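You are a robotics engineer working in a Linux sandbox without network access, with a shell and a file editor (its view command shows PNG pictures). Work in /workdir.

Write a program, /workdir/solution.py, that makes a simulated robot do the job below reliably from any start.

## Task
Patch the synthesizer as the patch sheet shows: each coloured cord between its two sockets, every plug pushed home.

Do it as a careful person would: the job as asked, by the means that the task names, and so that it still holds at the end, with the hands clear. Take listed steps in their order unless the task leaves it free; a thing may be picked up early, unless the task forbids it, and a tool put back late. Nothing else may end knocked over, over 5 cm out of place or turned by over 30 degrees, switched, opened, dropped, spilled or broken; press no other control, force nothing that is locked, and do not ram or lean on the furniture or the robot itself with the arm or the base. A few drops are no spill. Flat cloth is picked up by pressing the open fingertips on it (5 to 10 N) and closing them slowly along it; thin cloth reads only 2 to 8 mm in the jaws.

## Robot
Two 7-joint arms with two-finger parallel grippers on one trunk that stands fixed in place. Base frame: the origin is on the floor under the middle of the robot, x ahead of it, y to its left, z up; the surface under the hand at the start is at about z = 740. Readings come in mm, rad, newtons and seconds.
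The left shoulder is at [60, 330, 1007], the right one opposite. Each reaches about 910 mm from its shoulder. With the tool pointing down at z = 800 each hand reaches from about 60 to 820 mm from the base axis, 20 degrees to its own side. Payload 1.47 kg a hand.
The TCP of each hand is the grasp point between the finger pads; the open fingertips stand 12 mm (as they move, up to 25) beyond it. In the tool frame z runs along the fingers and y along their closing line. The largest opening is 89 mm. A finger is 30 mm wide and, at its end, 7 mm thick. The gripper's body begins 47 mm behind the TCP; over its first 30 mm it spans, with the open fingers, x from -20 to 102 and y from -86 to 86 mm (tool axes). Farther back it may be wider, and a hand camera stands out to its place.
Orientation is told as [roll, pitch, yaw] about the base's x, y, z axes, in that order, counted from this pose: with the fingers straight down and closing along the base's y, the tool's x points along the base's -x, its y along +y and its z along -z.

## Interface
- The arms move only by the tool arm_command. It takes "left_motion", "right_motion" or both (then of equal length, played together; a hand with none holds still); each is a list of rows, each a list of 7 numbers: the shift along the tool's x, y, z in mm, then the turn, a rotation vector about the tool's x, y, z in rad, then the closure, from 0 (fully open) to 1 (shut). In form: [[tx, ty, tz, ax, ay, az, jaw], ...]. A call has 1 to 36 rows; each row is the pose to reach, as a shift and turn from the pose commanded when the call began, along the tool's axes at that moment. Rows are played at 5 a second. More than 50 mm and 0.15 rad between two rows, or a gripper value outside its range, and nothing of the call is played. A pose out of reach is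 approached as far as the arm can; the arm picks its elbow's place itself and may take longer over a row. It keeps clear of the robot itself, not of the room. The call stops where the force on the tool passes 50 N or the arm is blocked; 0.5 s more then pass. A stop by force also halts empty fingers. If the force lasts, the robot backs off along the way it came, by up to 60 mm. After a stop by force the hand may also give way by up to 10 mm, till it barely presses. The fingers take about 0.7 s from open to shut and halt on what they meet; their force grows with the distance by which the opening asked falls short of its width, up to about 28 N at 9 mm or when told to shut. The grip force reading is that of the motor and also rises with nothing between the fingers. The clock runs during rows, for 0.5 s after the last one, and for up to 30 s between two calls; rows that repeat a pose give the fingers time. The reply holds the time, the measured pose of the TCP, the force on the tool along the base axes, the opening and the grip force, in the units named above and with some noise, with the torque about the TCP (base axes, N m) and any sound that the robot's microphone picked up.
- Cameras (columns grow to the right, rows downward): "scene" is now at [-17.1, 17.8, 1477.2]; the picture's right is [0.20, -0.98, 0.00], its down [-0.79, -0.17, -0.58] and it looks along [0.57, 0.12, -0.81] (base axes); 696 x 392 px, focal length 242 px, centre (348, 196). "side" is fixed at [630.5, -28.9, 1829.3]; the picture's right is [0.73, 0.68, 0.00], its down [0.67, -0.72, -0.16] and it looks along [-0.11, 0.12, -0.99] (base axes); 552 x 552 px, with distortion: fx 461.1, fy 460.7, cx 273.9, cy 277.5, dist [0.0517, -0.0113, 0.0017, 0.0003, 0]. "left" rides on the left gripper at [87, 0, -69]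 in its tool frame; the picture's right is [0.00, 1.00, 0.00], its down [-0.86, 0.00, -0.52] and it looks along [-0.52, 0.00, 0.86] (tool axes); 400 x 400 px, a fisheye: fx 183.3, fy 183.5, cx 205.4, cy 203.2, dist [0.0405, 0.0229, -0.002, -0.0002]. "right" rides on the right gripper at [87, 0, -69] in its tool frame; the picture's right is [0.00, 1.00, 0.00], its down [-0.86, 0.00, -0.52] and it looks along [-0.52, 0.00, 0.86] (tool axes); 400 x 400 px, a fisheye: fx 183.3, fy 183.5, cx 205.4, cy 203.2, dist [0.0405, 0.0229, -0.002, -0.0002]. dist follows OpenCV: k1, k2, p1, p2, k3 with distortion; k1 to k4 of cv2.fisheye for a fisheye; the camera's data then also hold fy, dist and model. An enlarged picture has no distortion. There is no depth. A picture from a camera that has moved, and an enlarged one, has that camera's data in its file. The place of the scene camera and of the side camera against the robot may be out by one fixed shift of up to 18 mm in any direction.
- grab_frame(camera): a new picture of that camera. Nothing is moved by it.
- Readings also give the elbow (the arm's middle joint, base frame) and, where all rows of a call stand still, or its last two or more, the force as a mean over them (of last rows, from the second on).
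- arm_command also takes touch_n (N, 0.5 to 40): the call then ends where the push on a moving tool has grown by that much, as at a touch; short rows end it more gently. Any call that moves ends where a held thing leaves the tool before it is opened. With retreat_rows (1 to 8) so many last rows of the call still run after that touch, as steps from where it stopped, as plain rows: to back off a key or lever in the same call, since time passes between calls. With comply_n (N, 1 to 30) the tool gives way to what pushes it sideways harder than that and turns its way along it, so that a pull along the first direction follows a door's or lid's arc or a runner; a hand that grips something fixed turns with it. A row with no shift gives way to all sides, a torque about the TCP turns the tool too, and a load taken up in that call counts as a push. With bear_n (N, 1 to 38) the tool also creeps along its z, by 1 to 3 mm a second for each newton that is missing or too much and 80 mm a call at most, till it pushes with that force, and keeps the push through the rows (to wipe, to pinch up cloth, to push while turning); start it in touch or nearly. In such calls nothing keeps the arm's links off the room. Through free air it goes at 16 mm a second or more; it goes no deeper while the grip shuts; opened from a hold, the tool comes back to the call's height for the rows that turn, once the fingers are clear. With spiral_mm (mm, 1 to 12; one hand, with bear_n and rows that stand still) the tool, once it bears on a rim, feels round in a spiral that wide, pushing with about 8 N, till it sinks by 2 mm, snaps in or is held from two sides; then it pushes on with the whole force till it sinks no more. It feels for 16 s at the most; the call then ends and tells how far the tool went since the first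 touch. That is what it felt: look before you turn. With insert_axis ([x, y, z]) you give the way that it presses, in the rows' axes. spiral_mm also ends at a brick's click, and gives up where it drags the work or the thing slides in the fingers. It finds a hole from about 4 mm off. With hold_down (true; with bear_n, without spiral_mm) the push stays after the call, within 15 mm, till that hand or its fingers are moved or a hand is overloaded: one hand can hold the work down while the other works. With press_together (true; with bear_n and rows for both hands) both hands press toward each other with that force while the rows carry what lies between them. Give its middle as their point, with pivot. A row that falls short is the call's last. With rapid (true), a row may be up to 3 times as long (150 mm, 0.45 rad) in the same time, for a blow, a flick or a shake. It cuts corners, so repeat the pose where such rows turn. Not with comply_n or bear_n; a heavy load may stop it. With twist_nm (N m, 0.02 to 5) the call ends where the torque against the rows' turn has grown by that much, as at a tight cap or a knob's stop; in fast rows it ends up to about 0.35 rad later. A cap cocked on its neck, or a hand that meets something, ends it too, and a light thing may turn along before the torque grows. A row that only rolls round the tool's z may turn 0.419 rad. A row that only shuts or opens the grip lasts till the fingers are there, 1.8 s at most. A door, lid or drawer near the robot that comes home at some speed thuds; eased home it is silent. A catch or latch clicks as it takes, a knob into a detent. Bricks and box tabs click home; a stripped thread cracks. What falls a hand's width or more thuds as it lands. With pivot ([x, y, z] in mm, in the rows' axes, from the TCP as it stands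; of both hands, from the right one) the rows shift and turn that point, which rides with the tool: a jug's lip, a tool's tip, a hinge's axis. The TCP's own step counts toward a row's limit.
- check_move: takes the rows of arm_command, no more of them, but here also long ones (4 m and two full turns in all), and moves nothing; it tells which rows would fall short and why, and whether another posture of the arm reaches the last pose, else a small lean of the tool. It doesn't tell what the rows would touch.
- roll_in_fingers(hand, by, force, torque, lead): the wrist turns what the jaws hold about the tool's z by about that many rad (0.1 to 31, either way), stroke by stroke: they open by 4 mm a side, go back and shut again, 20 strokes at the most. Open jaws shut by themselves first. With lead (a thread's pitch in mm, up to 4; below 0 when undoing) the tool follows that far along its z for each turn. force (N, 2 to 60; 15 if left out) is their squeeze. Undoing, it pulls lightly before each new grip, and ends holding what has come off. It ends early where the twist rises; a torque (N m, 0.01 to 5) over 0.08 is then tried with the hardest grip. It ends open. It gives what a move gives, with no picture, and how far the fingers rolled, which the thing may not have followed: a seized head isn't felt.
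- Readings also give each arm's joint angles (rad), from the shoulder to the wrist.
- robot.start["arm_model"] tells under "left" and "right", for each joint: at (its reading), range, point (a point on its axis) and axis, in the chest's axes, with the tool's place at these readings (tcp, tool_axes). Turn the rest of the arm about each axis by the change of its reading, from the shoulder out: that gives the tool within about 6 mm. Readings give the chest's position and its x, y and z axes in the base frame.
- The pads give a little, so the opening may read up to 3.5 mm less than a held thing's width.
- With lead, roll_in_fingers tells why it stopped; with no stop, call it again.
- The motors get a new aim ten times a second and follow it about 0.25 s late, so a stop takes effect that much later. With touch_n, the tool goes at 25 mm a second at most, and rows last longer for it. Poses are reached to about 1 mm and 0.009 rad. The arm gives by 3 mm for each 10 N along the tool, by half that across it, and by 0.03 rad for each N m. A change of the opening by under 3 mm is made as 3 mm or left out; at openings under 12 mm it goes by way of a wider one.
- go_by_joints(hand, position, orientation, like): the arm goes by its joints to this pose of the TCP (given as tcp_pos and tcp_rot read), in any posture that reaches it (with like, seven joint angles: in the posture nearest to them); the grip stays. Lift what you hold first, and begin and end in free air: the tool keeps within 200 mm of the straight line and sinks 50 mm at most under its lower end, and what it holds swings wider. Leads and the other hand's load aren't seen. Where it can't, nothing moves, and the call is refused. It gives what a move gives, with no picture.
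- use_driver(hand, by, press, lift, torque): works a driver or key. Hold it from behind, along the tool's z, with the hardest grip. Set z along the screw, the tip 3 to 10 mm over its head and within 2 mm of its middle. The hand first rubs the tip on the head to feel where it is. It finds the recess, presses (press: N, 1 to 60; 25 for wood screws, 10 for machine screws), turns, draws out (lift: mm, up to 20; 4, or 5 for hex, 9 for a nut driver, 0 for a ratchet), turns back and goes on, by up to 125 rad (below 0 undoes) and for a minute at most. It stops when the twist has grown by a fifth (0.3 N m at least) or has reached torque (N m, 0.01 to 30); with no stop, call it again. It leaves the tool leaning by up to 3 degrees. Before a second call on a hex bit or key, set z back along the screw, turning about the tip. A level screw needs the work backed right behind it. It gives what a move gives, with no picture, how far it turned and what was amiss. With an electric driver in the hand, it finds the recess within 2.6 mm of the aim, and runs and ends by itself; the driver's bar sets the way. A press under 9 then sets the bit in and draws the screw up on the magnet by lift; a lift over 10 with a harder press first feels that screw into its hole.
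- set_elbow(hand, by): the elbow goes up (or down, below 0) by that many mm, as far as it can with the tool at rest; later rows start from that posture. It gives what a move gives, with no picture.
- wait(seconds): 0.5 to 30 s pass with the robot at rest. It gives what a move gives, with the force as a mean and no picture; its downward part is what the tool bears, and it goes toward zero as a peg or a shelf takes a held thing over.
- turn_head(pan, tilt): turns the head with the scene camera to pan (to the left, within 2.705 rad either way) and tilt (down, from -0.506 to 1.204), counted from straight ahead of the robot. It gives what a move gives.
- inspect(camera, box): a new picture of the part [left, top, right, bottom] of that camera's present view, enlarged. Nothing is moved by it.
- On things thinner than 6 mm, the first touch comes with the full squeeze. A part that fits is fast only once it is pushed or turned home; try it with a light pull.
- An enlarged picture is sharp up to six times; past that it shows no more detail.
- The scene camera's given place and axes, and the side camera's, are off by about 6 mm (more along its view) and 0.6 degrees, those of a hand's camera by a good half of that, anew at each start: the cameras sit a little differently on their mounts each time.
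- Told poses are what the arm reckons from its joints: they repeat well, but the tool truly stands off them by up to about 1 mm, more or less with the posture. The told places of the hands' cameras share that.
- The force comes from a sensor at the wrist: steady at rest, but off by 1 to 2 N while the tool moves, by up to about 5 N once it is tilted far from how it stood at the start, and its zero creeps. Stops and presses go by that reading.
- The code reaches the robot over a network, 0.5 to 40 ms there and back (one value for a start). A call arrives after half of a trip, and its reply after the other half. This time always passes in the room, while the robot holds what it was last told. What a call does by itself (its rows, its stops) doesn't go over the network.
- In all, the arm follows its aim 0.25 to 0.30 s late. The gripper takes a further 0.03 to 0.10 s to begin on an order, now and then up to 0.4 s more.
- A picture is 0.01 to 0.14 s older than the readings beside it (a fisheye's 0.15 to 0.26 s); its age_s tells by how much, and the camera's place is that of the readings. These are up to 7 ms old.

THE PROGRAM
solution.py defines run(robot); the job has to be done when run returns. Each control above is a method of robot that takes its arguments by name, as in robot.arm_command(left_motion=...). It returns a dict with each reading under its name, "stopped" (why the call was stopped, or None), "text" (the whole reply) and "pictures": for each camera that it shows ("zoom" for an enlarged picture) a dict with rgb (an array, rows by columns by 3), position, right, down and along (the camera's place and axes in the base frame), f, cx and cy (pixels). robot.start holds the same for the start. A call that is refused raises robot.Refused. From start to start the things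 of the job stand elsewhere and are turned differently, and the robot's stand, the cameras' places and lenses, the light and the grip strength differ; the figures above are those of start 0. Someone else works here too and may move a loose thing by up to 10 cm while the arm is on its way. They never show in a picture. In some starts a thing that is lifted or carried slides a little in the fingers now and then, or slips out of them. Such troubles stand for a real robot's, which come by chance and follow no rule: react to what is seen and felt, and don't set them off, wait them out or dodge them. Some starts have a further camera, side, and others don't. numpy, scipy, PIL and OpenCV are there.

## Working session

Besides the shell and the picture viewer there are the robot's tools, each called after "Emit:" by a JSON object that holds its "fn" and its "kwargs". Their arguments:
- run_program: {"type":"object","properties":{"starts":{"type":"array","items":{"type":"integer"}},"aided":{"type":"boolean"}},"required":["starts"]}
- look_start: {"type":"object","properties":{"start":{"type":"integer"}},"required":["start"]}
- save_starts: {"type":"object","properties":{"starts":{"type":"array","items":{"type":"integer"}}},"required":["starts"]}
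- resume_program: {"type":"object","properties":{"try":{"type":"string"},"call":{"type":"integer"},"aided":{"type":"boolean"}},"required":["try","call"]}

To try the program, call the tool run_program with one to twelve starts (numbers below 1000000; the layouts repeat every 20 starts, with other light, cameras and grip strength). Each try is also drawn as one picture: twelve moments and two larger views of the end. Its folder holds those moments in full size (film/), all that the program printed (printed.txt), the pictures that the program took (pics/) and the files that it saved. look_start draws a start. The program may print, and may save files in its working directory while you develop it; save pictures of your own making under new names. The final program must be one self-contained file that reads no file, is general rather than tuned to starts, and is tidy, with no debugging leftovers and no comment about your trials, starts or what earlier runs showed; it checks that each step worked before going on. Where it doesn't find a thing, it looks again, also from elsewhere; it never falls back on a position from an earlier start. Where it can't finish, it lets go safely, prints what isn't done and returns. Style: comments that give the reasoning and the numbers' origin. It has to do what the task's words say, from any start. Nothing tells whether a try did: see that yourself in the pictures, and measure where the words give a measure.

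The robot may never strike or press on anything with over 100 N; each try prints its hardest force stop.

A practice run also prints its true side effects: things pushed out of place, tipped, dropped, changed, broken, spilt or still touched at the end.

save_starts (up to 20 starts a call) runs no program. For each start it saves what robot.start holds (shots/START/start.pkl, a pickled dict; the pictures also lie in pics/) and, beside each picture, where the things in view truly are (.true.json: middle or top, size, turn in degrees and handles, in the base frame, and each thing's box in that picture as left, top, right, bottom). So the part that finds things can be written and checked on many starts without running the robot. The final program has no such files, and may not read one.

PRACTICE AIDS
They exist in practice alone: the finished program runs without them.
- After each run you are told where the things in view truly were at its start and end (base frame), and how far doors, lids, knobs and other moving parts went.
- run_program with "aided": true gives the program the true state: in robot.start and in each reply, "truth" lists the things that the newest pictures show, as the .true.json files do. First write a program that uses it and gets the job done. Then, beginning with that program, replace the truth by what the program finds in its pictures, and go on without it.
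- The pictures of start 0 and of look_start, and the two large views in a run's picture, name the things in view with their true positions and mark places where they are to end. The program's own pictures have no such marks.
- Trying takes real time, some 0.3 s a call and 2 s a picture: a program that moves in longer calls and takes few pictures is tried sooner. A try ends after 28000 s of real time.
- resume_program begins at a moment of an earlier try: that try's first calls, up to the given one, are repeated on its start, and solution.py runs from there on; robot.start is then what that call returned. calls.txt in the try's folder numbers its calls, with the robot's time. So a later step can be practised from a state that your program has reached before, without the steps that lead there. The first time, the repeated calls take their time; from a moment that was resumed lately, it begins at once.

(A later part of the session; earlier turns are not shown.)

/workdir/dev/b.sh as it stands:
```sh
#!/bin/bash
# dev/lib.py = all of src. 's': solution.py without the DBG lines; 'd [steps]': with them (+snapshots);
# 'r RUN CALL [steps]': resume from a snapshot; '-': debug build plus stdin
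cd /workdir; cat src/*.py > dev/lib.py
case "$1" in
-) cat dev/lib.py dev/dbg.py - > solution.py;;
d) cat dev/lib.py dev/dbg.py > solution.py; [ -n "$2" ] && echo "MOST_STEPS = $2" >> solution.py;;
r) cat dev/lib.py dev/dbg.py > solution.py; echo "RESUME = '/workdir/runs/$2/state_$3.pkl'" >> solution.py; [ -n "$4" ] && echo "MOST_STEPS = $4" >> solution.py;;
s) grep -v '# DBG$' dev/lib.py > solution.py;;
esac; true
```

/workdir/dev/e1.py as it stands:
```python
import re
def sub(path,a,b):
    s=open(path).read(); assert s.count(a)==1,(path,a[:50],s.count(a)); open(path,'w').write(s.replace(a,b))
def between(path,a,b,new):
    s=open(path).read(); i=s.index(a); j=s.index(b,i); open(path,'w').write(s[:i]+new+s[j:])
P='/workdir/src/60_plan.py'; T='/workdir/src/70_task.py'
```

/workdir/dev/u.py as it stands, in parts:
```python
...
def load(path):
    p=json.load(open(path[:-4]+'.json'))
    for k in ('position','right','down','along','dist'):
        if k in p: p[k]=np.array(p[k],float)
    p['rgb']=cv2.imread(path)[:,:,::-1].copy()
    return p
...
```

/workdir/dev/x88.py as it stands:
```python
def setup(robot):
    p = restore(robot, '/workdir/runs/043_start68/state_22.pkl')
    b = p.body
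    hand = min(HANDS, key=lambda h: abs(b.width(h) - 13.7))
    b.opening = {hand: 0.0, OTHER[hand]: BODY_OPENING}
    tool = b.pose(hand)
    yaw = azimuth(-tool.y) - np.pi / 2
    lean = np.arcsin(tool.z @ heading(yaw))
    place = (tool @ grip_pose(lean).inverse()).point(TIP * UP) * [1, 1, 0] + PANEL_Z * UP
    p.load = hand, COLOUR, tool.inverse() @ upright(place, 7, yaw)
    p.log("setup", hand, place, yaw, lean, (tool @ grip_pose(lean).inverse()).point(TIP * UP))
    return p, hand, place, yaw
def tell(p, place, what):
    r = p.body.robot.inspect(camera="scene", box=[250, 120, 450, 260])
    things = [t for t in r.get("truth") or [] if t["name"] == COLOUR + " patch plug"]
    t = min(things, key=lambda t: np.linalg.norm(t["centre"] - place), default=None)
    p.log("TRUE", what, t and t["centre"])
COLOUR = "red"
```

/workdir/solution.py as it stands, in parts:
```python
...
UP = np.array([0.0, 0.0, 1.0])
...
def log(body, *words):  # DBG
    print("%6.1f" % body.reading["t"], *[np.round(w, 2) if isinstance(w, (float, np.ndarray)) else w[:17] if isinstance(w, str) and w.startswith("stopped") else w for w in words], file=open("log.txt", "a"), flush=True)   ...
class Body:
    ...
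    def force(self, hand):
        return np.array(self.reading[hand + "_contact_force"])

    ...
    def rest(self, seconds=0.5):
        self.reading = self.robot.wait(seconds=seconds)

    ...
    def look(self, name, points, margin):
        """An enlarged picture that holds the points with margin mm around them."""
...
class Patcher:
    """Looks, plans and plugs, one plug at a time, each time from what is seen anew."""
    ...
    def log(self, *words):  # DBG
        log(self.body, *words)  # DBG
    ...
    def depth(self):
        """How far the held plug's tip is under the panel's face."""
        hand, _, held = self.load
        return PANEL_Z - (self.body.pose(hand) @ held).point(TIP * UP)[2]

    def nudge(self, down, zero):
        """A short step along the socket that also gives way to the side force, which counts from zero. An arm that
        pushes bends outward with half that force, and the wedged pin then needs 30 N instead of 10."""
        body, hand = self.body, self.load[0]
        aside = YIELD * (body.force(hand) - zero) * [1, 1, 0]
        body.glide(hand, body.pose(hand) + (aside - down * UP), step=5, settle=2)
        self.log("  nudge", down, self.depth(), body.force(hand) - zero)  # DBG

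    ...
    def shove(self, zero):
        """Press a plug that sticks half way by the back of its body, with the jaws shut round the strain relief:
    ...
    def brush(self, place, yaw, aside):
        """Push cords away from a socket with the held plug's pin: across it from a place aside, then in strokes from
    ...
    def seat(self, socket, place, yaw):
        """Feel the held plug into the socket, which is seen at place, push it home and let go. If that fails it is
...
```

```bash
cd /workdir; cat runs/046_start88/log.txt | cut -c1-150; echo ------; cat runs/047_start88/log.txt | cut -c1-150; tail -40 solution.py
```

```text
 599.6 setup left [629.62 -57.85 790.  ] -1.39 -0.0 [629.62 -57.85 797.9 ]
 599.6 TRUE before [630.0, -58.0, 834.0]
 603.5   nudge 4.0 12.6 [-0.9  0.5  2.5]
 604.7   nudge 4.0 16.8 [-0.9  0.5  3.4]
 605.9   nudge 4.0 19.5 [0.1 0.4 4.3]
 607.0   nudge 4.0 20.9 [-2.3  1.4  8. ]
 608.2   nudge 4.0 23.0 [-1.3  0.6  9.6]
 609.4   nudge 4.0 26.3 [-0.1  0.4  9.2]
 610.6   nudge 4.0 28.1 [-1.2  1.3 12.2]
 611.8   nudge 4.0 29.5 [-2.1  0.8 15.4]
 612.9   nudge 3.96 29.49 [-3.2  1.8 19.6]
 614.1   nudge 1.44 29.49 [-2.4  1.3 21.2]
 615.3   nudge 0.48 29.58 [ 0.2  0.3 20.7]
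 616.5   nudge 0.78 29.58 [-0.5  0.8 22. ]
 617.7   nudge 0.0 29.58 [ 0.4 -0.8 21.7]
 619.0   nudge -7 29.58 [ 2.1 -1.7 13.3]
 620.4   nudge -6.65 28.19 [ 5.5 -3.9  6.8]
 621.6   nudge -3.4 27.89 [ 2.5 -1.6  4.6]
 621.6 press False
 621.6 TRUE pressed [630.0, -58.0, 799.0]
 628.9 shove 7.5 26.59 20.7 [ 1.6 -0.1  0.9]
 630.1   nudge 4.0 26.59 [-1.   1.7  5.6]
 631.2   nudge 4.0 26.67 [-2.1  2.4 10.2]
 632.4   nudge 4.0 28.04 [-0.8  1.3 12.3]
 633.6   nudge 4.0 28.04 [-3.4  3.1 18. ]
 634.8   nudge 3.6 28.03 [-3.3  2.8 20.7]
 636.0   nudge 1.98 28.11 [-1.5  1.3 22.6]
 637.1   nudge 0.84 28.09 [-0.8  1.3 23.3]
 638.3   nudge 0.42 28.08 [-0.2  0.2 22.7]
 639.7   nudge -7 28.09 [ 2.9 -2.6 14.1]
 641.1   nudge -7 28.12 [ 5.8 -4.2  6. ]
 642.3   nudge -3.0 28.06 [ 2.5 -1.6  4.1]
 647.0 regrip 13.6 0.3
 647.0 shove -> False
 647.0 TRUE shoved [630.0, -58.0, 798.0]
 648.3   nudge -0.7 28.06 [0.7 0.5 0.7]
 648.3 TRUE easing [630.0, -58.0, 798.0]
 649.5   nudge -0.7 27.66 [ 0.5  0.  -1.1]
 649.5 TRUE easing [630.0, -58.0, 799.0]
 650.7   nudge -0.7 26.97 [-1.8  0.6 -1.3]
 650.7 TRUE easing [630.0, -58.0, 799.0]
 651.9   nudge -0.7 26.76 [-0.5  0.  -2.1]
 651.9 TRUE easing [630.0, -58.0, 799.0]
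 653.1   nudge -0.7 26.76 [ 0.1 -0.2 -4.5]
 653.1 TRUE easing [630.0, -58.0, 799.0]
 654.4   nudge -0.7 26.76 [ 0.4 -0.5 -7.3]
 654.4 TRUE easing [630.0, -58.0, 800.0]
 656.6 TRUE open [630.0, -58.0, 800.0]
 659.2 TRUE wait [630.0, -58.0, 800.0]
 661.8 TRUE wait [630.0, -58.0, 800.0]
 664.4 TRUE wait [630.0, -58.0, 800.0]
 666.9 TRUE wait [630.0, -58.0, 800.0]
 668.0 TRUE away [630.0, -58.0, 800.0]
------
 599.6 setup left [629.62 -57.85 790.  ] -1.39 -0.0 [629.62 -57.85 797.9 ]
 603.4   nudge 4.0 12.7 [-0.5  0.4  2.6]
 604.6   nudge 4.0 16.7 [-0.8  0.4  3.6]
 605.8   nudge 4.0 19.8 [0.4 0.3 3.9]
 607.0   nudge 4.0 20.7 [-2.7  1.7  8.4]
 608.1   nudge 4.0 23.4 [-1.7  0.8  9.6]
 609.3   nudge 4.0 26.1 [-0.6  0.7  9.4]
 610.5   nudge 4.0 28.1 [-1.5  1.5 12.8]
 611.7   nudge 4.0 28.29 [-0.3  0.5 15.5]
 612.9   nudge 3.9 29.49 [-2.7  1.7 19.3]
 614.1   nudge 1.62 29.49 [-2.4  1.5 21.4]
 615.2   nudge 0.36 29.48 [-1.1 -0.4 20.9]
 616.4   nudge 0.66 29.58 [-0.3  0.7 22.1]
 617.6   nudge 0.0 29.58 [ 0.9 -1.  21.6]
 619.0   nudge -7 29.48 [ 2.4 -1.9 13.2]
 620.4   nudge -6.6 28.19 [ 3.1 -2.   6.8]
 621.6   nudge -3.4 28.19 [ 3.5 -2.9  2.7]
 621.6 press False
 621.6 TRUE pressed [630.0, -58.0, 799.0]
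 629.0 shove 8.1 26.59 21.0 [0.7 0.  0.5]
 630.2   nudge 4.0 26.58 [0.3 1.1 5.2]
 631.4   nudge 4.0 26.97 [-1.2  1.7  9.9]
 632.6   nudge 4.0 27.96 [-2.1  2.5 13.4]
 633.8   nudge 3.96 28.05 [-3.2  2.9 18. ]
 635.0   nudge 1.2 28.03 [-1.3  1.  18.1]
 636.1   nudge 1.14 28.22 [-0.2  0.6 19. ]
 637.3   nudge 1.2 28.22 [-1.2  0.2 20.4]
 638.5   nudge 0.96 28.31 [-0.8  0.2 21. ]
 639.7   nudge 1.2 28.6 [-1.   0.5 21.9]
 640.9    note ['heard: snap']
 640.9   nudge 1.26 29.0 [-1.6  1.  23. ]
 640.9 TRUE snapped [630.0, -59.0, 796.0]
 642.1   nudge 0.0 29.4 [-0.5  0.6 22.6]
 642.1 TRUE after [630.0, -59.0, 796.0]
 643.3   nudge 0.0 29.4 [-0.4  0.7 22.6]
 643.3 TRUE after [630.0, -59.0, 796.0]
 644.7   nudge -7 29.2 [ 4.7 -3.7 13.4]
 644.7 TRUE unload [630.0, -58.0, 796.0]
 646.2   nudge -6.7 29.14 [ 5.6 -3.6  6.2]
 646.2 TRUE unload [630.0, -58.0, 796.0]
 647.4   nudge -3.1 27.77 [ 1.8 -1.2  5.2]
 647.4 TRUE unload [630.0, -58.0, 798.0]
 648.6   nudge -2.6 27.78 [0.4 0.  3.9]
 648.6 TRUE unload [630.0, -59.0, 798.0]
 648.6 shove -> True
 648.6 TRUE shoved [630.0, -59.0, 798.0]
 649.9   nudge -1 27.78 [ 0.5 -0.2  3. ]
 649.9 TRUE easing [630.0, -59.0, 798.0]
 651.1   nudge -1 27.78 [ 0.4 -1.8  2.5]
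 651.1 TRUE easing [630.0, -58.0, 798.0]
 652.3   nudge -1 27.68 [ 0.8 -2.6  1.5]
 652.3 TRUE easing [630.0, -58.0, 798.0]
 653.6   nudge -1 26.99 [0.3 0.5 0.5]
 653.6 TRUE easing [630.0, -58.0, 799.0]
 654.8   nudge -1 26.29 [ 0.2  0.2 -0.5]
 654.8 TRUE easing [630.0, -58.0, 799.0]
 656.0   nudge -1 26.09 [ 0.6  0.  -4. ]
 656.0 TRUE easing [630.0, -58.0, 799.0]
 657.2   nudge -1 26.09 [-0.7  0.  -6.6]
 657.2 TRUE easing [630.0, -58.0, 799.0]
 659.5 TRUE open [630.0, -58.0, 799.0]
 662.1 TRUE wait [630.0, -58.0, 799.0]
 664.7 TRUE wait [630.0, -58.0, 799.0]
 665.9 TRUE away [630.0, -58.0, 799.0]
    p.load = hand, COLOUR, tool.inverse() @ upright(place, 7, yaw)
    p.log("setup", hand, place, yaw, lean, (tool @ grip_pose(lean).inverse()).point(TIP * UP))
    return p, hand, place, yaw
def tell(p, place, what):
    r = p.body.robot.inspect(camera="scene", box=[250, 120, 450, 260])
    things = [t for t in r.get("truth") or [] if t["name"] == COLOUR + " patch plug"]
    t = min(things, key=lambda t: np.linalg.norm(t["centre"] - place), default=None)
    p.log("TRUE", what, t and t["centre"])
COLOUR = "red"
def press2(self, zero, most):
    b, hand = self.body, self.load[0]
    goal = 20
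    for i in range(40):
        push = (b.force(hand) - zero)[2]
        if goal - push < 1.5: goal += 1
        self.nudge(np.clip(0.6 * (goal - push), 0, 4), zero)
        if "snap" in b.reading["text"] or goal > 36: break
    tell(self, PLACE[0], "snapped")
    for i in range(2):
        self.nudge(np.clip(0.6 * (20 - (b.force(hand) - zero)[2]), 0, 4), zero); tell(self, PLACE[0], "after")
    for _ in range(5):
        push = (b.force(hand) - zero)[2]
        if push > 5:
            self.nudge(-min(0.5 * push, 7), zero); tell(self, PLACE[0], "unload")
    return True
PLACE = []
def run(robot):
    p, hand, place, yaw = setup(robot); b = p.body; PLACE.append(place)
    zero = b.force(hand)
    b.glide(hand, p.over(place, -10, yaw), step=2, touch_n=3)
    ok = p.press(zero, 22); p.log("press", ok); tell(p, place, "pressed")
    Patcher.press = press2
    ok = p.shove(zero); p.log("shove ->", ok); tell(p, place, "shoved")
    for _ in range(7):
        p.nudge(-1, zero); tell(p, place, "easing")
    b.grip(hand, BODY_OPENING); tell(p, place, "open")
    for _ in range(2):
        b.rest(2); tell(p, place, "wait")
    b.move(hand, b.pose(hand).shifted(-60 * UP)); tell(p, place, "away")
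    b.look(hand, [place, place + 50 * UP], 40)
```

```bash
cd /workdir; python3 dev/t41.py 043 042 041 044 | cut -c1-220; grep -B14 -m3 ' in ' runs/043_start68/log.txt | cut -c1-120
```

```text
340
1.6 1.6 1.6 back 0.3 041_start48 1145.0 shove 18.6/7 18.7/12 18.6/18 20.2/21 20.2/24 20.2/29 S 21.4/33 21.6/32 21.8/32 21.8/20 21.6/11 21.6/5
1.9 1.9 1.9 back 0.2 044_start67 348.3 shove 24.0/8 24.0/13 24.0/18 25.6/19 26.7/21 28.3/22 S 30.1/20 30.2/20 30.2/20 30.0/1
2.3 2.3 2.3 back 0.1 043_start64 1493.2 shove 25.7/7 25.8/13 25.9/19 26.6/22 27.1/22 S 29.4/20 29.4/20 29.4/21 29.3/8 29.2/3
2.4 2.4 2.4 back 0.0 041_start55 815.9 shove 26.2/7 26.3/13 26.7/17 27.2/22 27.4/22 S 29.8/2 29.8/7 29.8/12 29.7/2
2.5 2.5 2.5 back 0.1 043_start99 662.8 shove 27.4/6 27.3/10 27.4/14 27.3/18 27.4/22 28.0/21 S 30.5/20 30.5/20 30.5/20 30.6/12 30.5/5
3.0 3.0 3.0 back 0.0 043_start78 1554.9 shove 19.9/6 20.1/11 20.1/15 20.0/20 20.0/25 27.0/20 S 30.0/18 30.0/20 30.0/20 30.0/10 30.0/5
3.2 3.2 3.2 back 0.1 043_start67 963.3 shove 27.6/7 27.6/12 27.7/16 27.6/20 27.7/21 S 30.9/19 30.9/21 30.9/20 30.8/11 30.9/6 30.8/3
5.2 2.5 2.5 back 0.0 041_start55 1325.0 feel 21.4/21 23.3/18 24.3/20 24.4/22 26.3/19 29.0/18 S 31.5/18 31.5/20 31.5/20 31.5/10 31.5/5
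6.5 6.5 6.5 back 0.1 043_start68 245.0 shove 20.1/6 20.1/11 20.1/15 21.0/20 23.7/20 S 29.5/17 30.2/18 30.2/22 30.2/20 30.2/10 30.1/5
8.4 5.0 5.0 back 0.0 041_start48 339.4 feel 19.9/18 20.2/19 20.7/21 21.2/20 22.3/20 25.7/18 S 29.4/17 30.7/18 30.7/19 30.7/20 30.7/12 30.7/5
8.6 4.3 4.3 back 0.0 043_start64 1623.5 feel 20.5/19 20.6/20 21.1/21 22.5/19 25.6/18 26.8/19 S 29.9/17 30.2/19 31.1/20 31.1/19 31.1/21 31.1/9 31.1/4
9.8 6.4 3.3 back 0.0 043_start60 475.4 feel 19.1/13 19.8/16 20.5/19 20.6/20 24.0/17 27.1/17 S 30.2/17 30.4/19 30.4/19 30.4/8 30.4/5 30.4/3
9.9 5.8 1.9 back 0.0 041_start53 1312.9 shove 21.4/7 21.5/13 21.6/20 25.7/18 29.6/16 S 31.4/21 31.4/21 31.4/20 31.4/8 31.5/3
9.9 9.9 5.0 back 0.0 043_start78 753.3 feel 18.1/4 19.8/8 20.8/13 21.3/16 22.2/20 27.1/12 S 31.1/14 32.1/17 32.1/19 32.1/20 32.0/9 32.1/4
9.9 3.0 3.0 back 0.0 043_start67 1190.4 feel 18.7/20 19.2/21 19.2/22 19.2/21 23.3/17 26.1/17 S 29.1/18 29.1/20 29.1/20 29.1/9 29.1/4
9.9 7.6 3.5 back 0.0 041_start51 1394.4 feel 20.0/20 20.2/20 20.3/21 20.5/22 22.8/17 26.9/16 S 30.1/18 30.4/19 30.4/20 30.4/9 30.4/4
9.9 9.9 4.8 back 0.0 041_start70 1420.9 feel 17.5/5 18.0/9 18.8/13 19.7/17 20.3/20 25.4/14 S 29.0/14 30.2/16 30.2/21 30.2/20 30.2/10 30.2/4
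9.9 6.9 3.8 back 0.0 041_start51 783.8 feel 17.6/11 18.3/15 19.1/19 19.4/20 22.4/17 25.5/16 S 29.2/16 29.3/18 29.3/20 29.3/11 29.3/4
9.9 9.9 2.0 back 0.0 043_start64 356.8 feel 18.1/10 19.1/13 19.7/17 20.0/20 23.7/16 27.9/16 S 29.9/18 29.9/20 29.9/19 29.9/8 29.9/4
9.9 9.9 5.7 back 0.0 043_start78 535.3 feel 14.1/7 15.6/11 16.1/16 17.0/19 17.1/20 21.3/15 S 25.8/15 26.9/17 26.9/20 27.0/19 26.9/9 27.0/5 27.0/3
9.9 9.9 2.8 back 0.0 041_start63 314.7 feel 18.3/16 19.2/20 19.4/20 19.7/21 22.7/17 26.8/16 S 29.6/18 29.6/19 29.6/20 29.6/10 29.6/6 29.6/2
9.9 9.9 9.9 back 0.1 043_start62 779.7 shove 20.4/4 20.2/9 20.3/13 20.3/17 20.4/21 20.5/25 S 30.2/18 30.4/19 30.4/20 30.4/12 30.3/5
9.9 9.9 9.9 back 0.1 043_start67 1597.2 shove 20.4/7 20.4/14 20.4/19 20.4/22 20.9/28 S 30.8/18 30.8/21 30.8/20 30.8/10 30.7/6 30.7/2
9.9 9.9 3.6 back 0.0 041_start54 876.6 shove 19.1/5 19.1/10 19.0/12 19.1/16 19.1/21 25.4/17 S 29.0/18 29.0/19 29.0/20 29.1/11 29.0/6 29.1/3
9.9 9.9 3.9 back 0.0 043_start65 982.8 feel 18.7/14 19.3/16 19.9/20 20.1/21 23.1/16 26.1/17 S 30.0/18 30.0/19 30.0/20 29.9/10 30.0/6 30.0/4
10.0 1.8 1.8 back 0.1 043_start62 1024.0 shove 19.3/5 19.8/11 19.9/16 19.8/20 19.6/25 28.0/18 S 29.7/22 29.8/20 29.8/20 29.7/10 29.8/6 29.7/2
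10.0 10.0 10.0 back 0.0 043_start99 1905.4 shove 20.5/6 20.4/10 20.3/14 20.4/18 20.5/23 S 30.5/15 30.5/20 30.5/20 30.5/11 30.4/5
10.0 10.0 2.7 back 0.1 041_start58 728.6 shove 22.6/7 22.9/12 23.1/17 23.3/22 30.6/16 S 33.3/17 33.3/20 33.3/20 33.3/9 33.3/5 33.2/2
10.0 10.0 4.3 back 0.0 041_start54 1533.0 feel 17.1/7 17.9/11 18.6/15 19.6/19 22.8/16 25.3/16 S 29.1/16 29.6/19 29.6/18 29.6/20 29.6/9 29.6/4
10.0 10.0 1.7 back 0.0 041_start63 930.4 feel 17.5/13 18.2/17 18.7/20 18.9/20 24.3/14 27.2/15 S 28.9/18 28.9/19 28.9/20 28.9/10 28.9/4
10.0 10.0 1.7 back 0.0 043_start66 1037.8 feel 18.9/10 19.5/14 20.2/18 20.7/20 25.1/14 29.0/14 S 30.7/18 30.7/20 30.6/20 30.6/9 30.7/4
10.0 10.0 2.4 back 0.0 043_start62 906.9 feel 18.4/11 19.4/16 19.9/19 20.2/21 24.3/15 27.8/16 S 30.2/17 30.2/20 30.2/20 30.2/8 30.2/3
back [0.     0.08   0.1961 0.29  ]
  28.3 panel [592.2  -80.24 790.  ] -0.04 [18, 18, 18, 18, 18] {'scene': [2.05, -11.738, -12.644, 0.004, -0.005, -0.008]
  28.3 sheet [877.2  -55.24 740.  ] 0.16 260 0 330 {'white': [(0, 0), (0, 1)], 'red': [(0, 2), (1, 1)], 'orange': [(1, 4
  28.3 ---- call 22
  28.3 track 0.44 4.9
  28.3 scan w(524,-294,-144|1.00) w(549,-326,-143|0.94) b(602,160,149|0.88) y(720,-440,168|0.87) r(703,223,176|0.86) r(7
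  28.3 PLAN white (0, 0) right c8.9 f1
  38.7 examine [ 523.24 -294.16  746.46] [-0.8 -0.6  0. ] 0.97 moved [-0.96  0.3  -0.54] None
  38.7 plan (0, 0) c9.2 [ 0.08  0.06 -1.  ] [ 380.   75. 1020.] -150.0 2.69 0.15 -100.0 30.0 tw 0.0
  43.9 down stopped in row 7  [-0.1   0.3  -0.07] [ 0.  -0.3  0.3]
  44.9 pinch 6.5 [ 0.  -0.2 -0.4]
  75.3 offered 6.5 [ 0.5 -0.3 -0.6] [ 0.65 -0.08 -0.18  2.5   1.74  1.19 -1.87]
  80.7 offer seen [-0.54  1.11  4.88] [ 0.   -0.01  1.  ] 0.92 None
  83.9 grip 13.7 [-0.3 -0.6  0.1] [ 0.5 -0.2 -0.7]
 111.9 hover 13.7 [ 0.2 -0.3  0.2] [ 0.37  0.64  0.08  1.4   0.11  1.06 -1.36]
 111.9 track 0.43 4.9
 114.0 ring [0.29 0.14 0.05]
 115.4 aligned [-0.3 -0.2 -0.2] None
 117.9 feel 0 0 stopped in row 10 5.29 [-0.1  0.3 -0.2]
--
 120.3   nudge 4.0 13.18 [0.9 1.6 0. ]
 121.5   nudge 4.0 14.98 [-0.7  2.   2.8]
 122.7   nudge 4.0 19.08 [-0.9  1.2  2.8]
 123.8   nudge 4.0 21.57 [0.5 0.6 3.8]
 125.0   nudge 4.0 22.67 [-2.5  1.6  7.9]
 126.2   nudge 4.0 25.27 [-2.6  1.3  9.9]
 127.4   nudge 4.0 29.16 [-0.4  1.1  9. ]
 128.5    note ['heard: snap']
 128.5   nudge 4.0 32.56 [ 0.1 -0.4  9.3]
 129.7   nudge 4.0 33.46 [-2.2  1.9 13.6]
 130.9   nudge 3.84 33.46 [-2.7  1.7 18.4]
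 132.1   nudge 0.96 33.45 [-1.   0.4 18.7]
 133.4   nudge -7 33.45 [ 3.3 -2.1  9.6]
 134.6   nudge -4.8 33.45 [ 4.9 -2.3  3.2]
 134.6 in 33.45 [ 4.6 -2.5  3. ] None
```

```bash
cd /workdir; python3 - <<'E'
exec(open('/workdir/dev/e1.py').read())
between(T,"    def press(self, zero, most):","    def shove(self, zero):",'''    def press(self, zero, most):
        """Press the held plug down with up to most N till it has snapped and sinks no more; False if it is not home.
        On the rim, 8 N let its round tip slide in from 3 mm off. It goes hardest at 20 mm and then runs home, to 30.
        A cord under its shoulder stops it at 26, but from 23 N on may be squashed till the plug snaps all the same.
        So a snap counts only after a free run: 1.7 mm from the last firm push, 6 mm from a hard one."""
        body, hand = self.body, self.load[0]
        stalls, snapped, least = 0, False, 0.0
        while stalls < 3.5 and self.depth() < 38:
            before, push = self.depth(), (body.force(hand) - zero)[2]
            if push > 19 and not snapped:
                least = max(least, before + (6 if push > 26 else 1.7))
            lack = min(most, 8 if before < 8 else 20 if snapped else 24 if before > 24 else most) - push
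            self.nudge(np.clip(0.6 * lack, 0, 4), zero)
            stalls = 0 if self.depth() > before + 0.4 else stalls + (2 if snapped else 1 if lack < 4 else 0.3)
            snapped = snapped or "snap" in body.reading["text"]
        deepest = self.depth()
        self.ease(zero, 5)
        if not snapped or deepest < least:
            return False
        # A plug that is home takes 5 N or more to pull out. A squashed cord lifts it by 3 mm under the lightest pull.
        self.ease(zero, -1.5)
        self.log("pull", deepest - least, deepest - self.depth(), (body.force(hand) - zero)[2])  # DBG
        return self.depth() > deepest - 1

    def ease(self, zero, goal):
        """Take the push on the held plug back till it is under goal N. The last steps change it by 2.5 N at most."""
        for _ in range(10):
            push = (self.body.force(self.load[0]) - zero)[2]
            if push > goal:
                self.nudge(-np.clip(0.5 * push, 0.8, 7), zero)

''')
E
dev/b.sh - < <(cat dev/x88.py; cat <<'E'
def run(robot):
    p, hand, place, yaw = setup(robot); b = p.body
    press = Patcher.press
    def told(self, zero, most):
        ok = press(self, zero, most); p.log("press", most, ok); tell(p, place, "pressed"); return ok
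    Patcher.press = told
    for attempt in range(4):
        if attempt: p.brush(place, yaw, 0 * UP)
        ok = p.seat((0, 2), place, yaw); p.log("seat", ok); tell(p, place, "seated")
        if ok: break
    b.rest(3); tell(p, place, "end")
    b.look("scene", place, 60)
E
)
python3 -m py_compile solution.py
```

```text
(no output)
```

Emit:
{"fn": "resume_program", "kwargs": {"try": "045_start88", "call": 305, "aided": true}}

```text
start 88: the program crashed; ended at 600 s after 0 calls; force stops 0; side effects: pat red lead a is still touched; pat red lead is still touched; picture: runs/048_start88/film.png
truly, at the start (base frame, mm): white patch cord middle [617.0, -249.0, 743.0]; white patch plug middle [523.0, -293.0, 747.0], turned -53.0 degrees; white patch plug middle [546.0, -325.0, 747.0], turned -54.0 degrees; red patch cord middle [804.0, 197.0, 743.0]; red patch plug middle [703.0, 224.0, 747.0], turned -93.0 degrees; red patch plug middle [701.0, 184.0, 747.0], turned -94.0 degrees; yellow patch cord middle [810.0, -484.0, 743.0]; yellow patch plug middle [716.0, -438.0, 747.0], turned -105.0 degrees; yellow patch plug middle [706.0, -476.0, 747.0], turned -105.0 degrees; blue patch cord middle [681.0, 92.0, 743.0]; blue patch plug middle [602.0, 161.0, 747.0], turned -120.0 degrees; blue patch plug middle [582.0, 127.0, 747.0], turned -120.0 degrees; green patch cord middle [616.0, 400.0, 743.0]; green patch plug middle [512.0, 411.0, 747.0], turned -84.0 degrees; green patch plug middle [516.0, 371.0, 747.0], turned -84.0 degrees; orange patch cord middle [692.0, -417.0, 743.0]
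truly, at the end (base frame, mm): white patch cord middle [642.0, -14.0, 816.0]; white patch plug middle [634.0, 34.0, 795.0], turned 133.0 degrees; white patch plug middle [632.0, -12.0, 795.0], turned 36.0 degrees; red patch cord middle [581.0, -19.0, 902.0]; red patch plug middle [630.0, -58.0, 834.0], turned 32.0 degrees; red patch plug middle [595.0, -11.0, 795.0], turned 65.0 degrees; yellow patch cord middle [810.0, -484.0, 743.0]; yellow patch plug middle [716.0, -438.0, 747.0], turned -105.0 degrees; yellow patch plug middle [706.0, -476.0, 747.0], turned -105.0 degrees; blue patch cord middle [681.0, 92.0, 743.0]; blue patch plug middle [602.0, 161.0, 747.0], turned -120.0 degrees; blue patch plug middle [582.0, 127.0, 747.0], turned -120.0 degrees; green patch cord middle [616.0, 400.0, 743.0]; green patch plug middle [512.0, 411.0, 747.0], turned -84.0 degrees; green patch plug middle [516.0, 371.0, 747.0], turned -84.0 degrees; orange patch cord middle [547.0, -170.0, 870.0]
Traceback (most recent call last):
  File "solution.py", line 2024, in run
    ok = p.seat((0, 2), place, yaw); p.log("seat", ok); tell(p, place, "seated")
  File "solution.py", line 1731, in seat
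    self.loose[socket], clear = colour, 7
    ^^^^^^^^^^
AttributeError: 'Patcher' object has no attribute 'loose'. Did you mean: 'choose'?
```

```bash
cd /workdir; sed -i 's/^    b = p.body$/    b, p.loose = p.body, {}/' dev/x88.py; 
cat > dev/x88run.py <<'E'
def run(robot):
    p, hand, place, yaw = setup(robot); b = p.body
    press = Patcher.press
    def told(self, zero, most):
        ok = press(self, zero, most); p.log("press", most, ok); tell(p, place, "pressed"); return ok
    Patcher.press = told
    for attempt in range(4):
        if attempt: p.brush(place, yaw, 0 * UP)
        ok = p.seat((0, 2), place, yaw); p.log("seat", ok); tell(p, place, "seated")
        if ok: break
    b.rest(3); tell(p, place, "end")
    b.look("scene", place, 60)
E
dev/b.sh - < <(cat dev/x88.py dev/x88run.py); python3 -m py_compile solution.py
```

```text
(no output)
```

Emit:
{"fn": "resume_program", "kwargs": {"try": "045_start88", "call": 305, "aided": true}}

```text
start 88: the program ran to its end; ended at 931 s after 270 calls; force stops 0; side effects: pat red lead a is still touched; pat red lead is still touched; picture: runs/049_start88/film.png
truly, at the start (base frame, mm): white patch cord middle [617.0, -249.0, 743.0]; white patch plug middle [523.0, -293.0, 747.0], turned -53.0 degrees; white patch plug middle [546.0, -325.0, 747.0], turned -54.0 degrees; red patch cord middle [804.0, 197.0, 743.0]; red patch plug middle [703.0, 224.0, 747.0], turned -93.0 degrees; red patch plug middle [701.0, 184.0, 747.0], turned -94.0 degrees; yellow patch cord middle [810.0, -484.0, 743.0]; yellow patch plug middle [716.0, -438.0, 747.0], turned -105.0 degrees; yellow patch plug middle [706.0, -476.0, 747.0], turned -105.0 degrees; blue patch cord middle [681.0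, 92.0, 743.0]; blue patch plug middle [602.0, 161.0, 747.0], turned -120.0 degrees; blue patch plug middle [582.0, 127.0, 747.0], turned -120.0 degrees; green patch cord middle [616.0, 400.0, 743.0]; green patch plug middle [512.0, 411.0, 747.0], turned -84.0 degrees; green patch plug middle [516.0, 371.0, 747.0], turned -84.0 degrees; orange patch cord middle [692.0, -417.0, 743.0]
truly, at the end (base frame, mm): white patch cord middle [644.0, -16.0, 816.0]; white patch plug middle [634.0, 34.0, 795.0], turned 135.0 degrees; white patch plug middle [632.0, -12.0, 795.0], turned 36.0 degrees; red patch cord middle [570.0, -27.0, 885.0]; red patch plug middle [630.0, -58.0, 830.0], turned 38.0 degrees; red patch plug middle [595.0, -11.0, 795.0], turned 65.0 degrees; yellow patch cord middle [810.0, -484.0, 743.0]; yellow patch plug middle [716.0, -438.0, 747.0], turned -105.0 degrees; yellow patch plug middle [706.0, -476.0, 747.0], turned -105.0 degrees; blue patch cord middle [681.0, 92.0, 743.0]; blue patch plug middle [602.0, 161.0, 747.0], turned -120.0 degrees; blue patch plug middle [582.0, 127.0, 747.0], turned -120.0 degrees; green patch cord middle [616.0, 400.0, 743.0]; green patch plug middle [512.0, 411.0, 747.0], turned -84.0 degrees; green patch plug middle [516.0, 371.0, 747.0], turned -84.0 degrees; orange patch cord middle [548.0, -170.0, 870.0]
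```

```bash
cd /workdir; cat runs/049_start88/log.txt | cut -c1-130
```

```text
 599.6 setup left [629.62 -57.85 790.  ] -1.39 -0.0 [629.62 -57.85 797.9 ]
 600.8 aligned [-0.1 -0.3  0. ] ('TRUE-est', [0.4, -0.2, 2.1], 32.0, 0)
 603.4 feel 0 0 None 9.5 [-0.3 -0.2  0. ]
 604.6   nudge 4.0 12.6 [-0.6  0.5  2.8]
 605.8   nudge 4.0 16.8 [-0.5  0.4  3.2]
 607.0   nudge 4.0 19.3 [-1.2  0.7  4.9]
 608.2   nudge 4.0 20.6 [-1.3  1.   7.9]
 609.4   nudge 4.0 23.1 [-1.4  0.6  9.2]
 610.5   nudge 4.0 26.2 [0.  0.6 9.7]
 611.7   nudge 4.0 28.0 [-1.  1. 12.]
 612.9   nudge 4.0 29.2 [-2.3  0.9 15.5]
 614.1   nudge 3.9 29.19 [-3.1  2.  19.8]
 615.3   nudge 1.32 29.29 [-1.4  0.8 19.8]
 616.5   nudge 1.32 29.29 [-2.8  1.7 22.5]
 617.6   nudge 0.0 29.28 [ 0.4 -0.8 21.7]
 618.8   nudge 0.18 29.28 [ 0.3 -0.7 21.6]
 620.2   nudge -7.0 29.28 [ 4.8 -2.7 12.3]
 621.6   nudge -6.15 29.29 [ 3.3 -2.3  6.1]
 622.8   nudge -3.05 27.9 [ 2.3 -1.1  5.4]
 623.9   nudge -2.7 27.9 [ 1.6 -1.3  3.1]
 623.9 press 22 False
 623.9 TRUE pressed [630.0, -58.0, 799.0]
 631.2 shove 8.1 26.8 20.5 [-0.9 -0.3  1.5]
 632.4   nudge 4.0 26.8 [-1.8  0.   5.9]
 633.6   nudge 4.0 26.9 [-2.2  0.6 10.4]
 634.8   nudge 4.0 28.1 [-2.7  1.4 13.4]
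 636.0   nudge 4.0 28.09 [-2.5  1.2 17.6]
 637.2   nudge 3.84 28.09 [-3.3  2.5 21.9]
 638.3   nudge 1.26 28.17 [-1.4  0.8 21.9]
 639.5   nudge 1.26 28.37 [-1.5  0.9 22.9]
 640.7    note ['heard: snap']
 640.7   nudge 0.66 28.87 [ 0.2 -0.7 22.1]
 641.9   nudge 0.0 28.97 [-1.2  0.7 23.1]
 643.1   nudge 0.0 28.97 [-1.2  0.6 23.1]
 644.5   nudge -7.0 28.97 [ 4.8 -2.7 13.7]
 645.8   nudge -6.85 28.99 [ 4.9 -3.   5.9]
 647.0   nudge -2.95 28.9 [ 2.8 -2.   3.9]
 647.0 press 38 False
 647.0 TRUE pressed [630.0, -58.0, 796.0]
 651.9 regrip 13.6 0.7
 653.0   nudge -4 27.4 [ 1.1 -0.5 -4.1]
 654.2   nudge -4 27.3 [ 3.  -2.  -9.6]
 655.4   nudge -4 17.1 [-3.9  3.2 -3.4]
 656.6    note ['heard: pop']
 656.6   nudge -4 9.9 [-3.   1.3 -0.5]
 657.9   nudge -4 8.59 [ 0.9 -1.5  0.6]
 659.1   nudge -4 5.8 [ 0.3 -0.6 -0.1]
 660.3   nudge -4 1.9 [-0.3  0.2  0.2]
 661.5   nudge -4 -2.3 [-0.4  0.  -0.1]
 662.6   nudge -4 -6.0 [-0.2 -0.1  0.2]
 662.6 seat False
 662.6 TRUE seated [629.0, -59.0, 833.0]
 666.8 brush -100.1 None 20.71
 669.8 brush 34.9 None 19.09
 672.5 brush 169.9 None 20.1
 675.7 brush -55.1 None 19.52
 678.5 brush 79.9 None 20.29
 681.6 brush -145.1 None 20.16
 684.6 brush -10.1 None 19.9
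 687.4 brush 124.9 None 20.01
 691.6 aligned [-0.4 -0.6  0.2] ('TRUE-est', [1.1, -0.5, 1.9], 36.0, 1)
 694.2 feel 0 0 None 10.2 [ 0.  -1.   0.1]
 695.4   nudge 4.0 13.1 [ 0.5 -1.5  2. ]
 696.5   nudge 4.0 16.7 [-0.6 -0.4  2.6]
 697.7   nudge 4.0 19.3 [-1.1 -0.1  4.3]
 698.9   nudge 4.0 20.7 [-2.8  1.1  8.4]
 700.1   nudge 4.0 21.4 [-3.4  2.1 11.2]
 701.3   nudge 4.0 26.4 [-0.2 -0.4  8.9]
 702.5   nudge 4.0 28.4 [-1.3  0.4 11.3]
 703.7   nudge 4.0 29.9 [-1.6  1.1 14.6]
 704.8   nudge 4.0 29.9 [-4.2  2.9 20. ]
 706.0   nudge 1.2 29.9 [-1.7  1.  20.2]
 707.2   nudge 1.08 29.89 [ 0.1  0.4 21. ]
 708.4   nudge 0.6 29.99 [-0.3 -0.1 21.9]
 709.6   nudge 0.06 29.99 [-0.3 -0.3 21.8]
 711.0   nudge -7.0 29.89 [ 3.8 -2.  12.8]
 712.4   nudge -6.4 28.6 [ 4.7 -2.9  7.4]
 713.5   nudge -3.7 28.6 [ 2.3 -1.9  3.9]
 713.5 press 22 False
 713.5 TRUE pressed [630.0, -59.0, 799.0]
 721.3 shove 7.5 26.69 21.5 [0.9 0.2 0.4]
 722.5   nudge 4.0 26.59 [-1.1  2.   5.5]
 723.6   nudge 4.0 26.59 [-1.   1.8  9.6]
 724.8   nudge 4.0 26.68 [-2.6  3.2 14.2]
 726.0   nudge 4.0 28.36 [-0.7  1.  16. ]
 727.2   nudge 4.0 28.36 [-3.1  2.8 21.6]
 728.4   nudge 1.44 28.34 [-1.1  1.2 22. ]
 729.5   nudge 1.2 28.35 [-1.8  1.7 23.4]
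 730.7   nudge 0.36 28.44 [-2.   1.  24.3]
 731.9   nudge 0.0 28.43 [-0.4  0.4 23.3]
 733.3   nudge -7.0 28.54 [ 4.  -2.5 14.2]
 734.7   nudge -7.0 28.56 [ 5.6 -4.   6.7]
 735.9   nudge -3.35 26.88 [ 1.9 -1.7  5.1]
 737.0   nudge -2.55 26.89 [ 1.1 -1.2  2.8]
 737.0 press 38 False
 737.0 TRUE pressed [630.0, -58.0, 799.0]
 741.9 regrip 13.6 0.1
 743.0   nudge -4 26.89 [ 3.5 -1.5 -5.4]
 744.2   nudge -4 23.2 [-0.9  1.6 -9.2]
 745.4   nudge -4 13.49 [-2.8  2.6 -3.2]
 746.7   nudge -4 9.58 [ 1.  -0.8  0.7]
 747.9   nudge -4 6.89 [ 0.3 -0.6 -0.6]
 749.1   nudge -4 3.09 [ 0.   0.4 -0.2]
 750.3   nudge -4 -0.81 [ 0.2  0.4 -0.5]
 751.5   nudge -4 -4.91 [ 0.2  0.4 -0.3]
 751.5 seat False
 751.5 TRUE seated [629.0, -58.0, 830.0]
 755.5 brush -100.1 None 20.9
 758.5 brush 34.9 None 20.68
 761.6 brush 169.9 None 19.77
 764.2 brush -55.1 None 18.97
 767.0 brush 79.9 None 19.81
 769.6 brush -145.1 None 20.14
 772.7 brush -10.1 None 19.84
 775.3 brush 124.9 None 20.21
 779.5 aligned [-0.3 -0.4  0. ] ('TRUE-est', [0.0, -1.2, -0.3], 36.0, 1)
 782.1 feel 0 0 None 9.8 [-0.5 -0.6  0.1]
 783.3   nudge 4.0 12.1 [-1.   0.5  2.7]
 784.5   nudge 4.0 16.2 [-1.1  0.8  2.9]
 785.6   nudge 4.0 18.6 [-1.4  1.5  5.4]
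 786.8   nudge 4.0 19.7 [-1.3  0.9  7.4]
 788.0   nudge 4.0 22.4 [-0.8  1.   8.6]
 789.2   nudge 4.0 26.0 [-0.3  0.6  9. ]
 790.4   nudge 4.0 26.5 [-2.1  1.8 13.2]
 791.5   nudge 4.0 28.5 [-3.3  1.9 16. ]
 792.7   nudge 3.6 28.59 [-2.   1.2 19.6]
 793.9   nudge 1.44 28.68 [-2.   1.2 20.7]
 795.1    note ['heard: snap']
 795.1   nudge 0.78 29.48 [-0.4 -0.2 19.8]
 796.3   nudge 0.12 29.48 [-0.1 -0.3 19.9]
 797.4   nudge 0.06 29.48 [-0.8  0.9 21.2]
 798.8   nudge -7.0 29.58 [ 4.6 -3.4 11.2]
 800.2   nudge -5.6 29.49 [ 3.4 -2.1  5.5]
 801.4   nudge -2.75 27.99 [ 1.8 -1.5  4.9]
 801.4 press 22 False
 801.4 TRUE pressed [630.0, -58.0, 797.0]
 808.9 shove 7.5 26.77 21.4 [ 2.6 -0.7 -0.4]
 810.1   nudge 4.0 26.77 [-0.9  1.7  4.8]
 811.3   nudge 4.0 26.85 [-0.8  1.3  9.3]
 812.5   nudge 4.0 26.94 [-2.7  2.9 13.9]
 813.7   nudge 4.0 28.32 [-1.8  2.4 16.9]
 814.8   nudge 4.0 28.31 [-2.6  2.2 20.7]
 816.0   nudge 1.98 28.28 [-2.   1.3 22.2]
 817.2   nudge 1.08 28.37 [-1.1  1.3 22.6]
 818.4   nudge 0.84 28.45 [-0.5  0.  23.3]
 819.6   nudge 0.42 28.55 [-0.5  0.  23.2]
 821.0   nudge -7.0 28.56 [ 2.4 -1.  16. ]
 822.3   nudge -7.0 28.49 [ 5.7 -3.9  7.2]
 823.5   nudge -3.6 28.53 [ 3.5 -1.9  4.6]
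 823.5 press 38 False
 823.5 TRUE pressed [630.0, -58.0, 797.0]
 828.6 regrip 13.6 -0.3
 829.7   nudge -4 26.82 [ 0.8 -0.7 -5.2]
 830.9   nudge -4 24.83 [ 0.9 -0.9 -9.1]
 832.1   nudge -4 14.85 [-4.5  1.7 -2.7]
 834.1    note ['heard: pop']
 834.1   nudge -4 12.82 [1.6 0.5 1.9]
 835.3   nudge -4 11.32 [ 3.6 -1.  -1.7]
 837.3   nudge -4 5.24 [-2.2  0.3 -0.9]
 838.5   nudge -4 0.63 [ 0.  -0.1 -0.4]
 839.6   nudge -4 -3.27 [-0.1  0.1 -0.4]
 839.6 seat False
 839.6 TRUE seated [630.0, -59.0, 830.0]
 843.6 brush -100.1 None 20.34
 846.8 brush 34.9 None 19.34
 849.5 brush 169.9 None 20.72
 852.5 brush -55.1 None 19.81
 855.1 brush 79.9 None 20.37
 858.2 brush -145.1 None 20.47
 861.2 brush -10.1 None 20.19
 864.2 brush 124.9 None 19.79
 868.0 aligned [-0.7 -0.5 -0.3] ('TRUE-est', [0.3, -0.7, 1.1], 38.0, 1)
 870.8 feel 0 0 stopped in row 10 8.9 [ 0.8 -0.4 -0.4]
 872.0   nudge 4.0 11.3 [ 2.7 -0.2  1.2]
 873.2   nudge 4.0 13.6 [-0.5  1.5  5.2]
 874.4   nudge 4.0 18.5 [-0.1  0.5  4.1]
 875.5   nudge 4.0 18.78 [-2.8  2.4  8.6]
 876.7   nudge 4.0 20.79 [-1.8  2.3 10.5]
 877.9   nudge 4.0 23.88 [-0.9  1.2 10.2]
 879.1   nudge 4.0 27.58 [-1.5  1.5 10.8]
 880.3   nudge 4.0 28.37 [-0.9  0.6 14.4]
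 881.5   nudge 4.0 28.77 [-3.2  2.1 19.2]
 882.6   nudge 1.68 28.86 [-2.6  2.2 20.3]
 883.8   nudge 1.02 28.95 [-0.8  0.9 21.1]
 885.0   nudge 0.54 28.95 [-0.8  0.9 21.1]
 886.2   nudge 0.54 29.13 [-0.5  0.1 21.7]
 887.6   nudge -7.0 29.22 [ 4.2 -3.2 12. ]
 889.0   nudge -6.0 29.15 [ 4.8 -2.6  5.9]
 890.1   nudge -2.95 28.77 [ 3.4 -2.5  3.3]
 890.1 press 22 False
 890.1 TRUE pressed [630.0, -58.0, 798.0]
 898.3 shove 7.5 26.56 22.8 [1.1 0.2 1.7]
 899.4   nudge 4.0 26.56 [-0.8  2.4  7.7]
 900.6   nudge 4.0 26.53 [-1.4  2.6 12. ]
 901.8   nudge 4.0 28.2 [-1.9  2.  14.9]
 903.0   nudge 4.0 28.18 [-3.1  2.6 20.1]
 904.2   nudge 2.34 28.14 [-1.7  1.2 21.7]
 905.3   nudge 1.38 28.22 [-0.3  0.8 22.3]
 906.5   nudge 1.02 28.22 [-0.6  1.2 23.5]
 907.7   nudge 0.3 28.2 [-0.7  0.4 24.2]
 909.1   nudge -7.0 28.42 [ 2.7 -2.  15.4]
 910.5   nudge -7.0 27.08 [ 3.3 -2.5  9.3]
 911.7   nudge -4.65 27.11 [ 3.  -1.7  5. ]
 911.7 press 38 False
 911.7 TRUE pressed [630.0, -58.0, 798.0]
 917.5 regrip 13.3 0.5
 918.7   nudge -4 26.53 [ 2.8 -1.  -3.5]
 919.9   nudge -4 25.64 [ 3.4 -1.9 -7. ]
 921.1   nudge -4 20.17 [-2.2  2.  -6.7]
 922.2   nudge -4 8.43 [-2.6  2.  -0.7]
 923.6   nudge -4 6.81 [-0.5 -1.   0.5]
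 924.8   nudge -4 3.93 [ 0.  -0.1  0. ]
 926.0   nudge -4 -0.17 [ 0.   0.2 -0.5]
 927.1   nudge -4 -4.17 [0.  0.3 0. ]
 927.1 seat False
 927.1 TRUE seated [630.0, -58.0, 830.0]
 930.7 TRUE end [630.0, -58.0, 830.0]
```

```bash
cd /workdir; ls runs/049_start88/pics | head -30; cat dev/pp.py; python3 dev/pp.py 420 1680 049_start88:600:935; grep -n "def press" -A36 src/70_task.py | head -50
```

```text
370_zoom.json
370_zoom.png
391_zoom.json
391_zoom.png
393_zoom.json
393_zoom.png
405_zoom.json
405_zoom.png
426_zoom.json
426_zoom.png
446_zoom.json
446_zoom.png
467_zoom.json
467_zoom.png
469_zoom.json
469_zoom.png
480_zoom.json
480_zoom.png
501_zoom.json
501_zoom.png
520_zoom.json
520_zoom.png
540_zoom.json
540_zoom.png
542_zoom.json
542_zoom.png
553_zoom.json
553_zoom.png
574_zoom.json
574_zoom.png
#!/usr/bin/env python3
"""pp.py size maxwidth RUN:t0:t1 ...: stacked montages"""
import sys, subprocess, cv2, numpy as np
ims=[]
for a in sys.argv[3:]:
    r,t0,t1=a.split(':'); subprocess.run(['python3','/workdir/dev/p.py',r,t0,t1,sys.argv[1],sys.argv[2]]); ims.append(cv2.imread('/workdir/dev/a.png'))
w=max(i.shape[1] for i in ims)
cv2.imwrite('/workdir/dev/a.png',np.vstack([np.pad(i,((0,0),(0,w-i.shape[1]),(0,0))) for i in ims]))
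[(370, 624.0), (391, 647.0), (393, 648.9), (405, 662.7), (426, 690.2), (446, 713.6), (467, 737.1), (469, 738.9), (480, 751.5), (501, 778.1), (520, 801.4), (540, 823.6), (542, 825.4), (553, 839.7), (574, 866.6), (593, 890.2), (612, 911.7), (614, 914.3), (625, 927.2), (627, 930.8), (628, 930.8)]
431:    def press(self, zero, most):
432-        """Press the held plug down with up to most N till it has snapped and sinks no more; False if it is not home.
433-        On the rim, 8 N let its round tip slide in from 3 mm off. It goes hardest at 20 mm and then runs home, to 30.
434-        A cord under its shoulder stops it at 26, but from 23 N on may be squashed till the plug snaps all the same.
435-        So a snap counts only after a free run: 1.7 mm from the last firm push, 6 mm from a hard one."""
436-        body, hand = self.body, self.load[0]
437-        stalls, snapped, least = 0, False, 0.0
438-        while stalls < 3.5 and self.depth() < 38:
439-            before, push = self.depth(), (body.force(hand) - zero)[2]
440-            if push > 19 and not snapped:
441-                least = max(least, before + (6 if push > 26 else 1.7))
442-            lack = min(most, 8 if before < 8 else 20 if snapped else 24 if before > 24 else most) - push
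443-            self.nudge(np.clip(0.6 * lack, 0, 4), zero)
444-            stalls = 0 if self.depth() > before + 0.4 else stalls + (2 if snapped else 1 if lack < 4 else 0.3)
445-            snapped = snapped or "snap" in body.reading["text"]
446-        deepest = self.depth()
447-        self.ease(zero, 5)
448-        if not snapped or deepest < least:
449-            return False
450-        # A plug that is home takes 5 N or more to pull out. A squashed cord lifts it by 3 mm under the lightest pull.
451-        self.ease(zero, -1.5)
452-        self.log("pull", deepest - least, deepest - self.depth(), (body.force(hand) - zero)[2])  # DBG
453-        return self.depth() > deepest - 1
454-
455-    def ease(self, zero, goal):
456-        """Take the push on the held plug back till it is under goal N. The last steps change it by 2.5 N at most."""
457-        for _ in range(10):
458-            push = (self.body.force(self.load[0]) - zero)[2]
459-            if push > goal:
460-                self.nudge(-np.clip(0.5 * push, 0.8, 7), zero)
461-
462-    def shove(self, zero):
463-        """Press a plug that sticks half way by the back of its body, with the jaws shut round the strain relief:
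464-        that gives it 38 N, where the grip on the body slides at 25. If it still sticks, take its body again."""
465-        body, (hand, colour, held) = self.body, self.load
466-        stuck = body.pose(hand)
467-        # The fingertips go 7 mm behind the body, and farther where it has slid in them and is still in their way.
```

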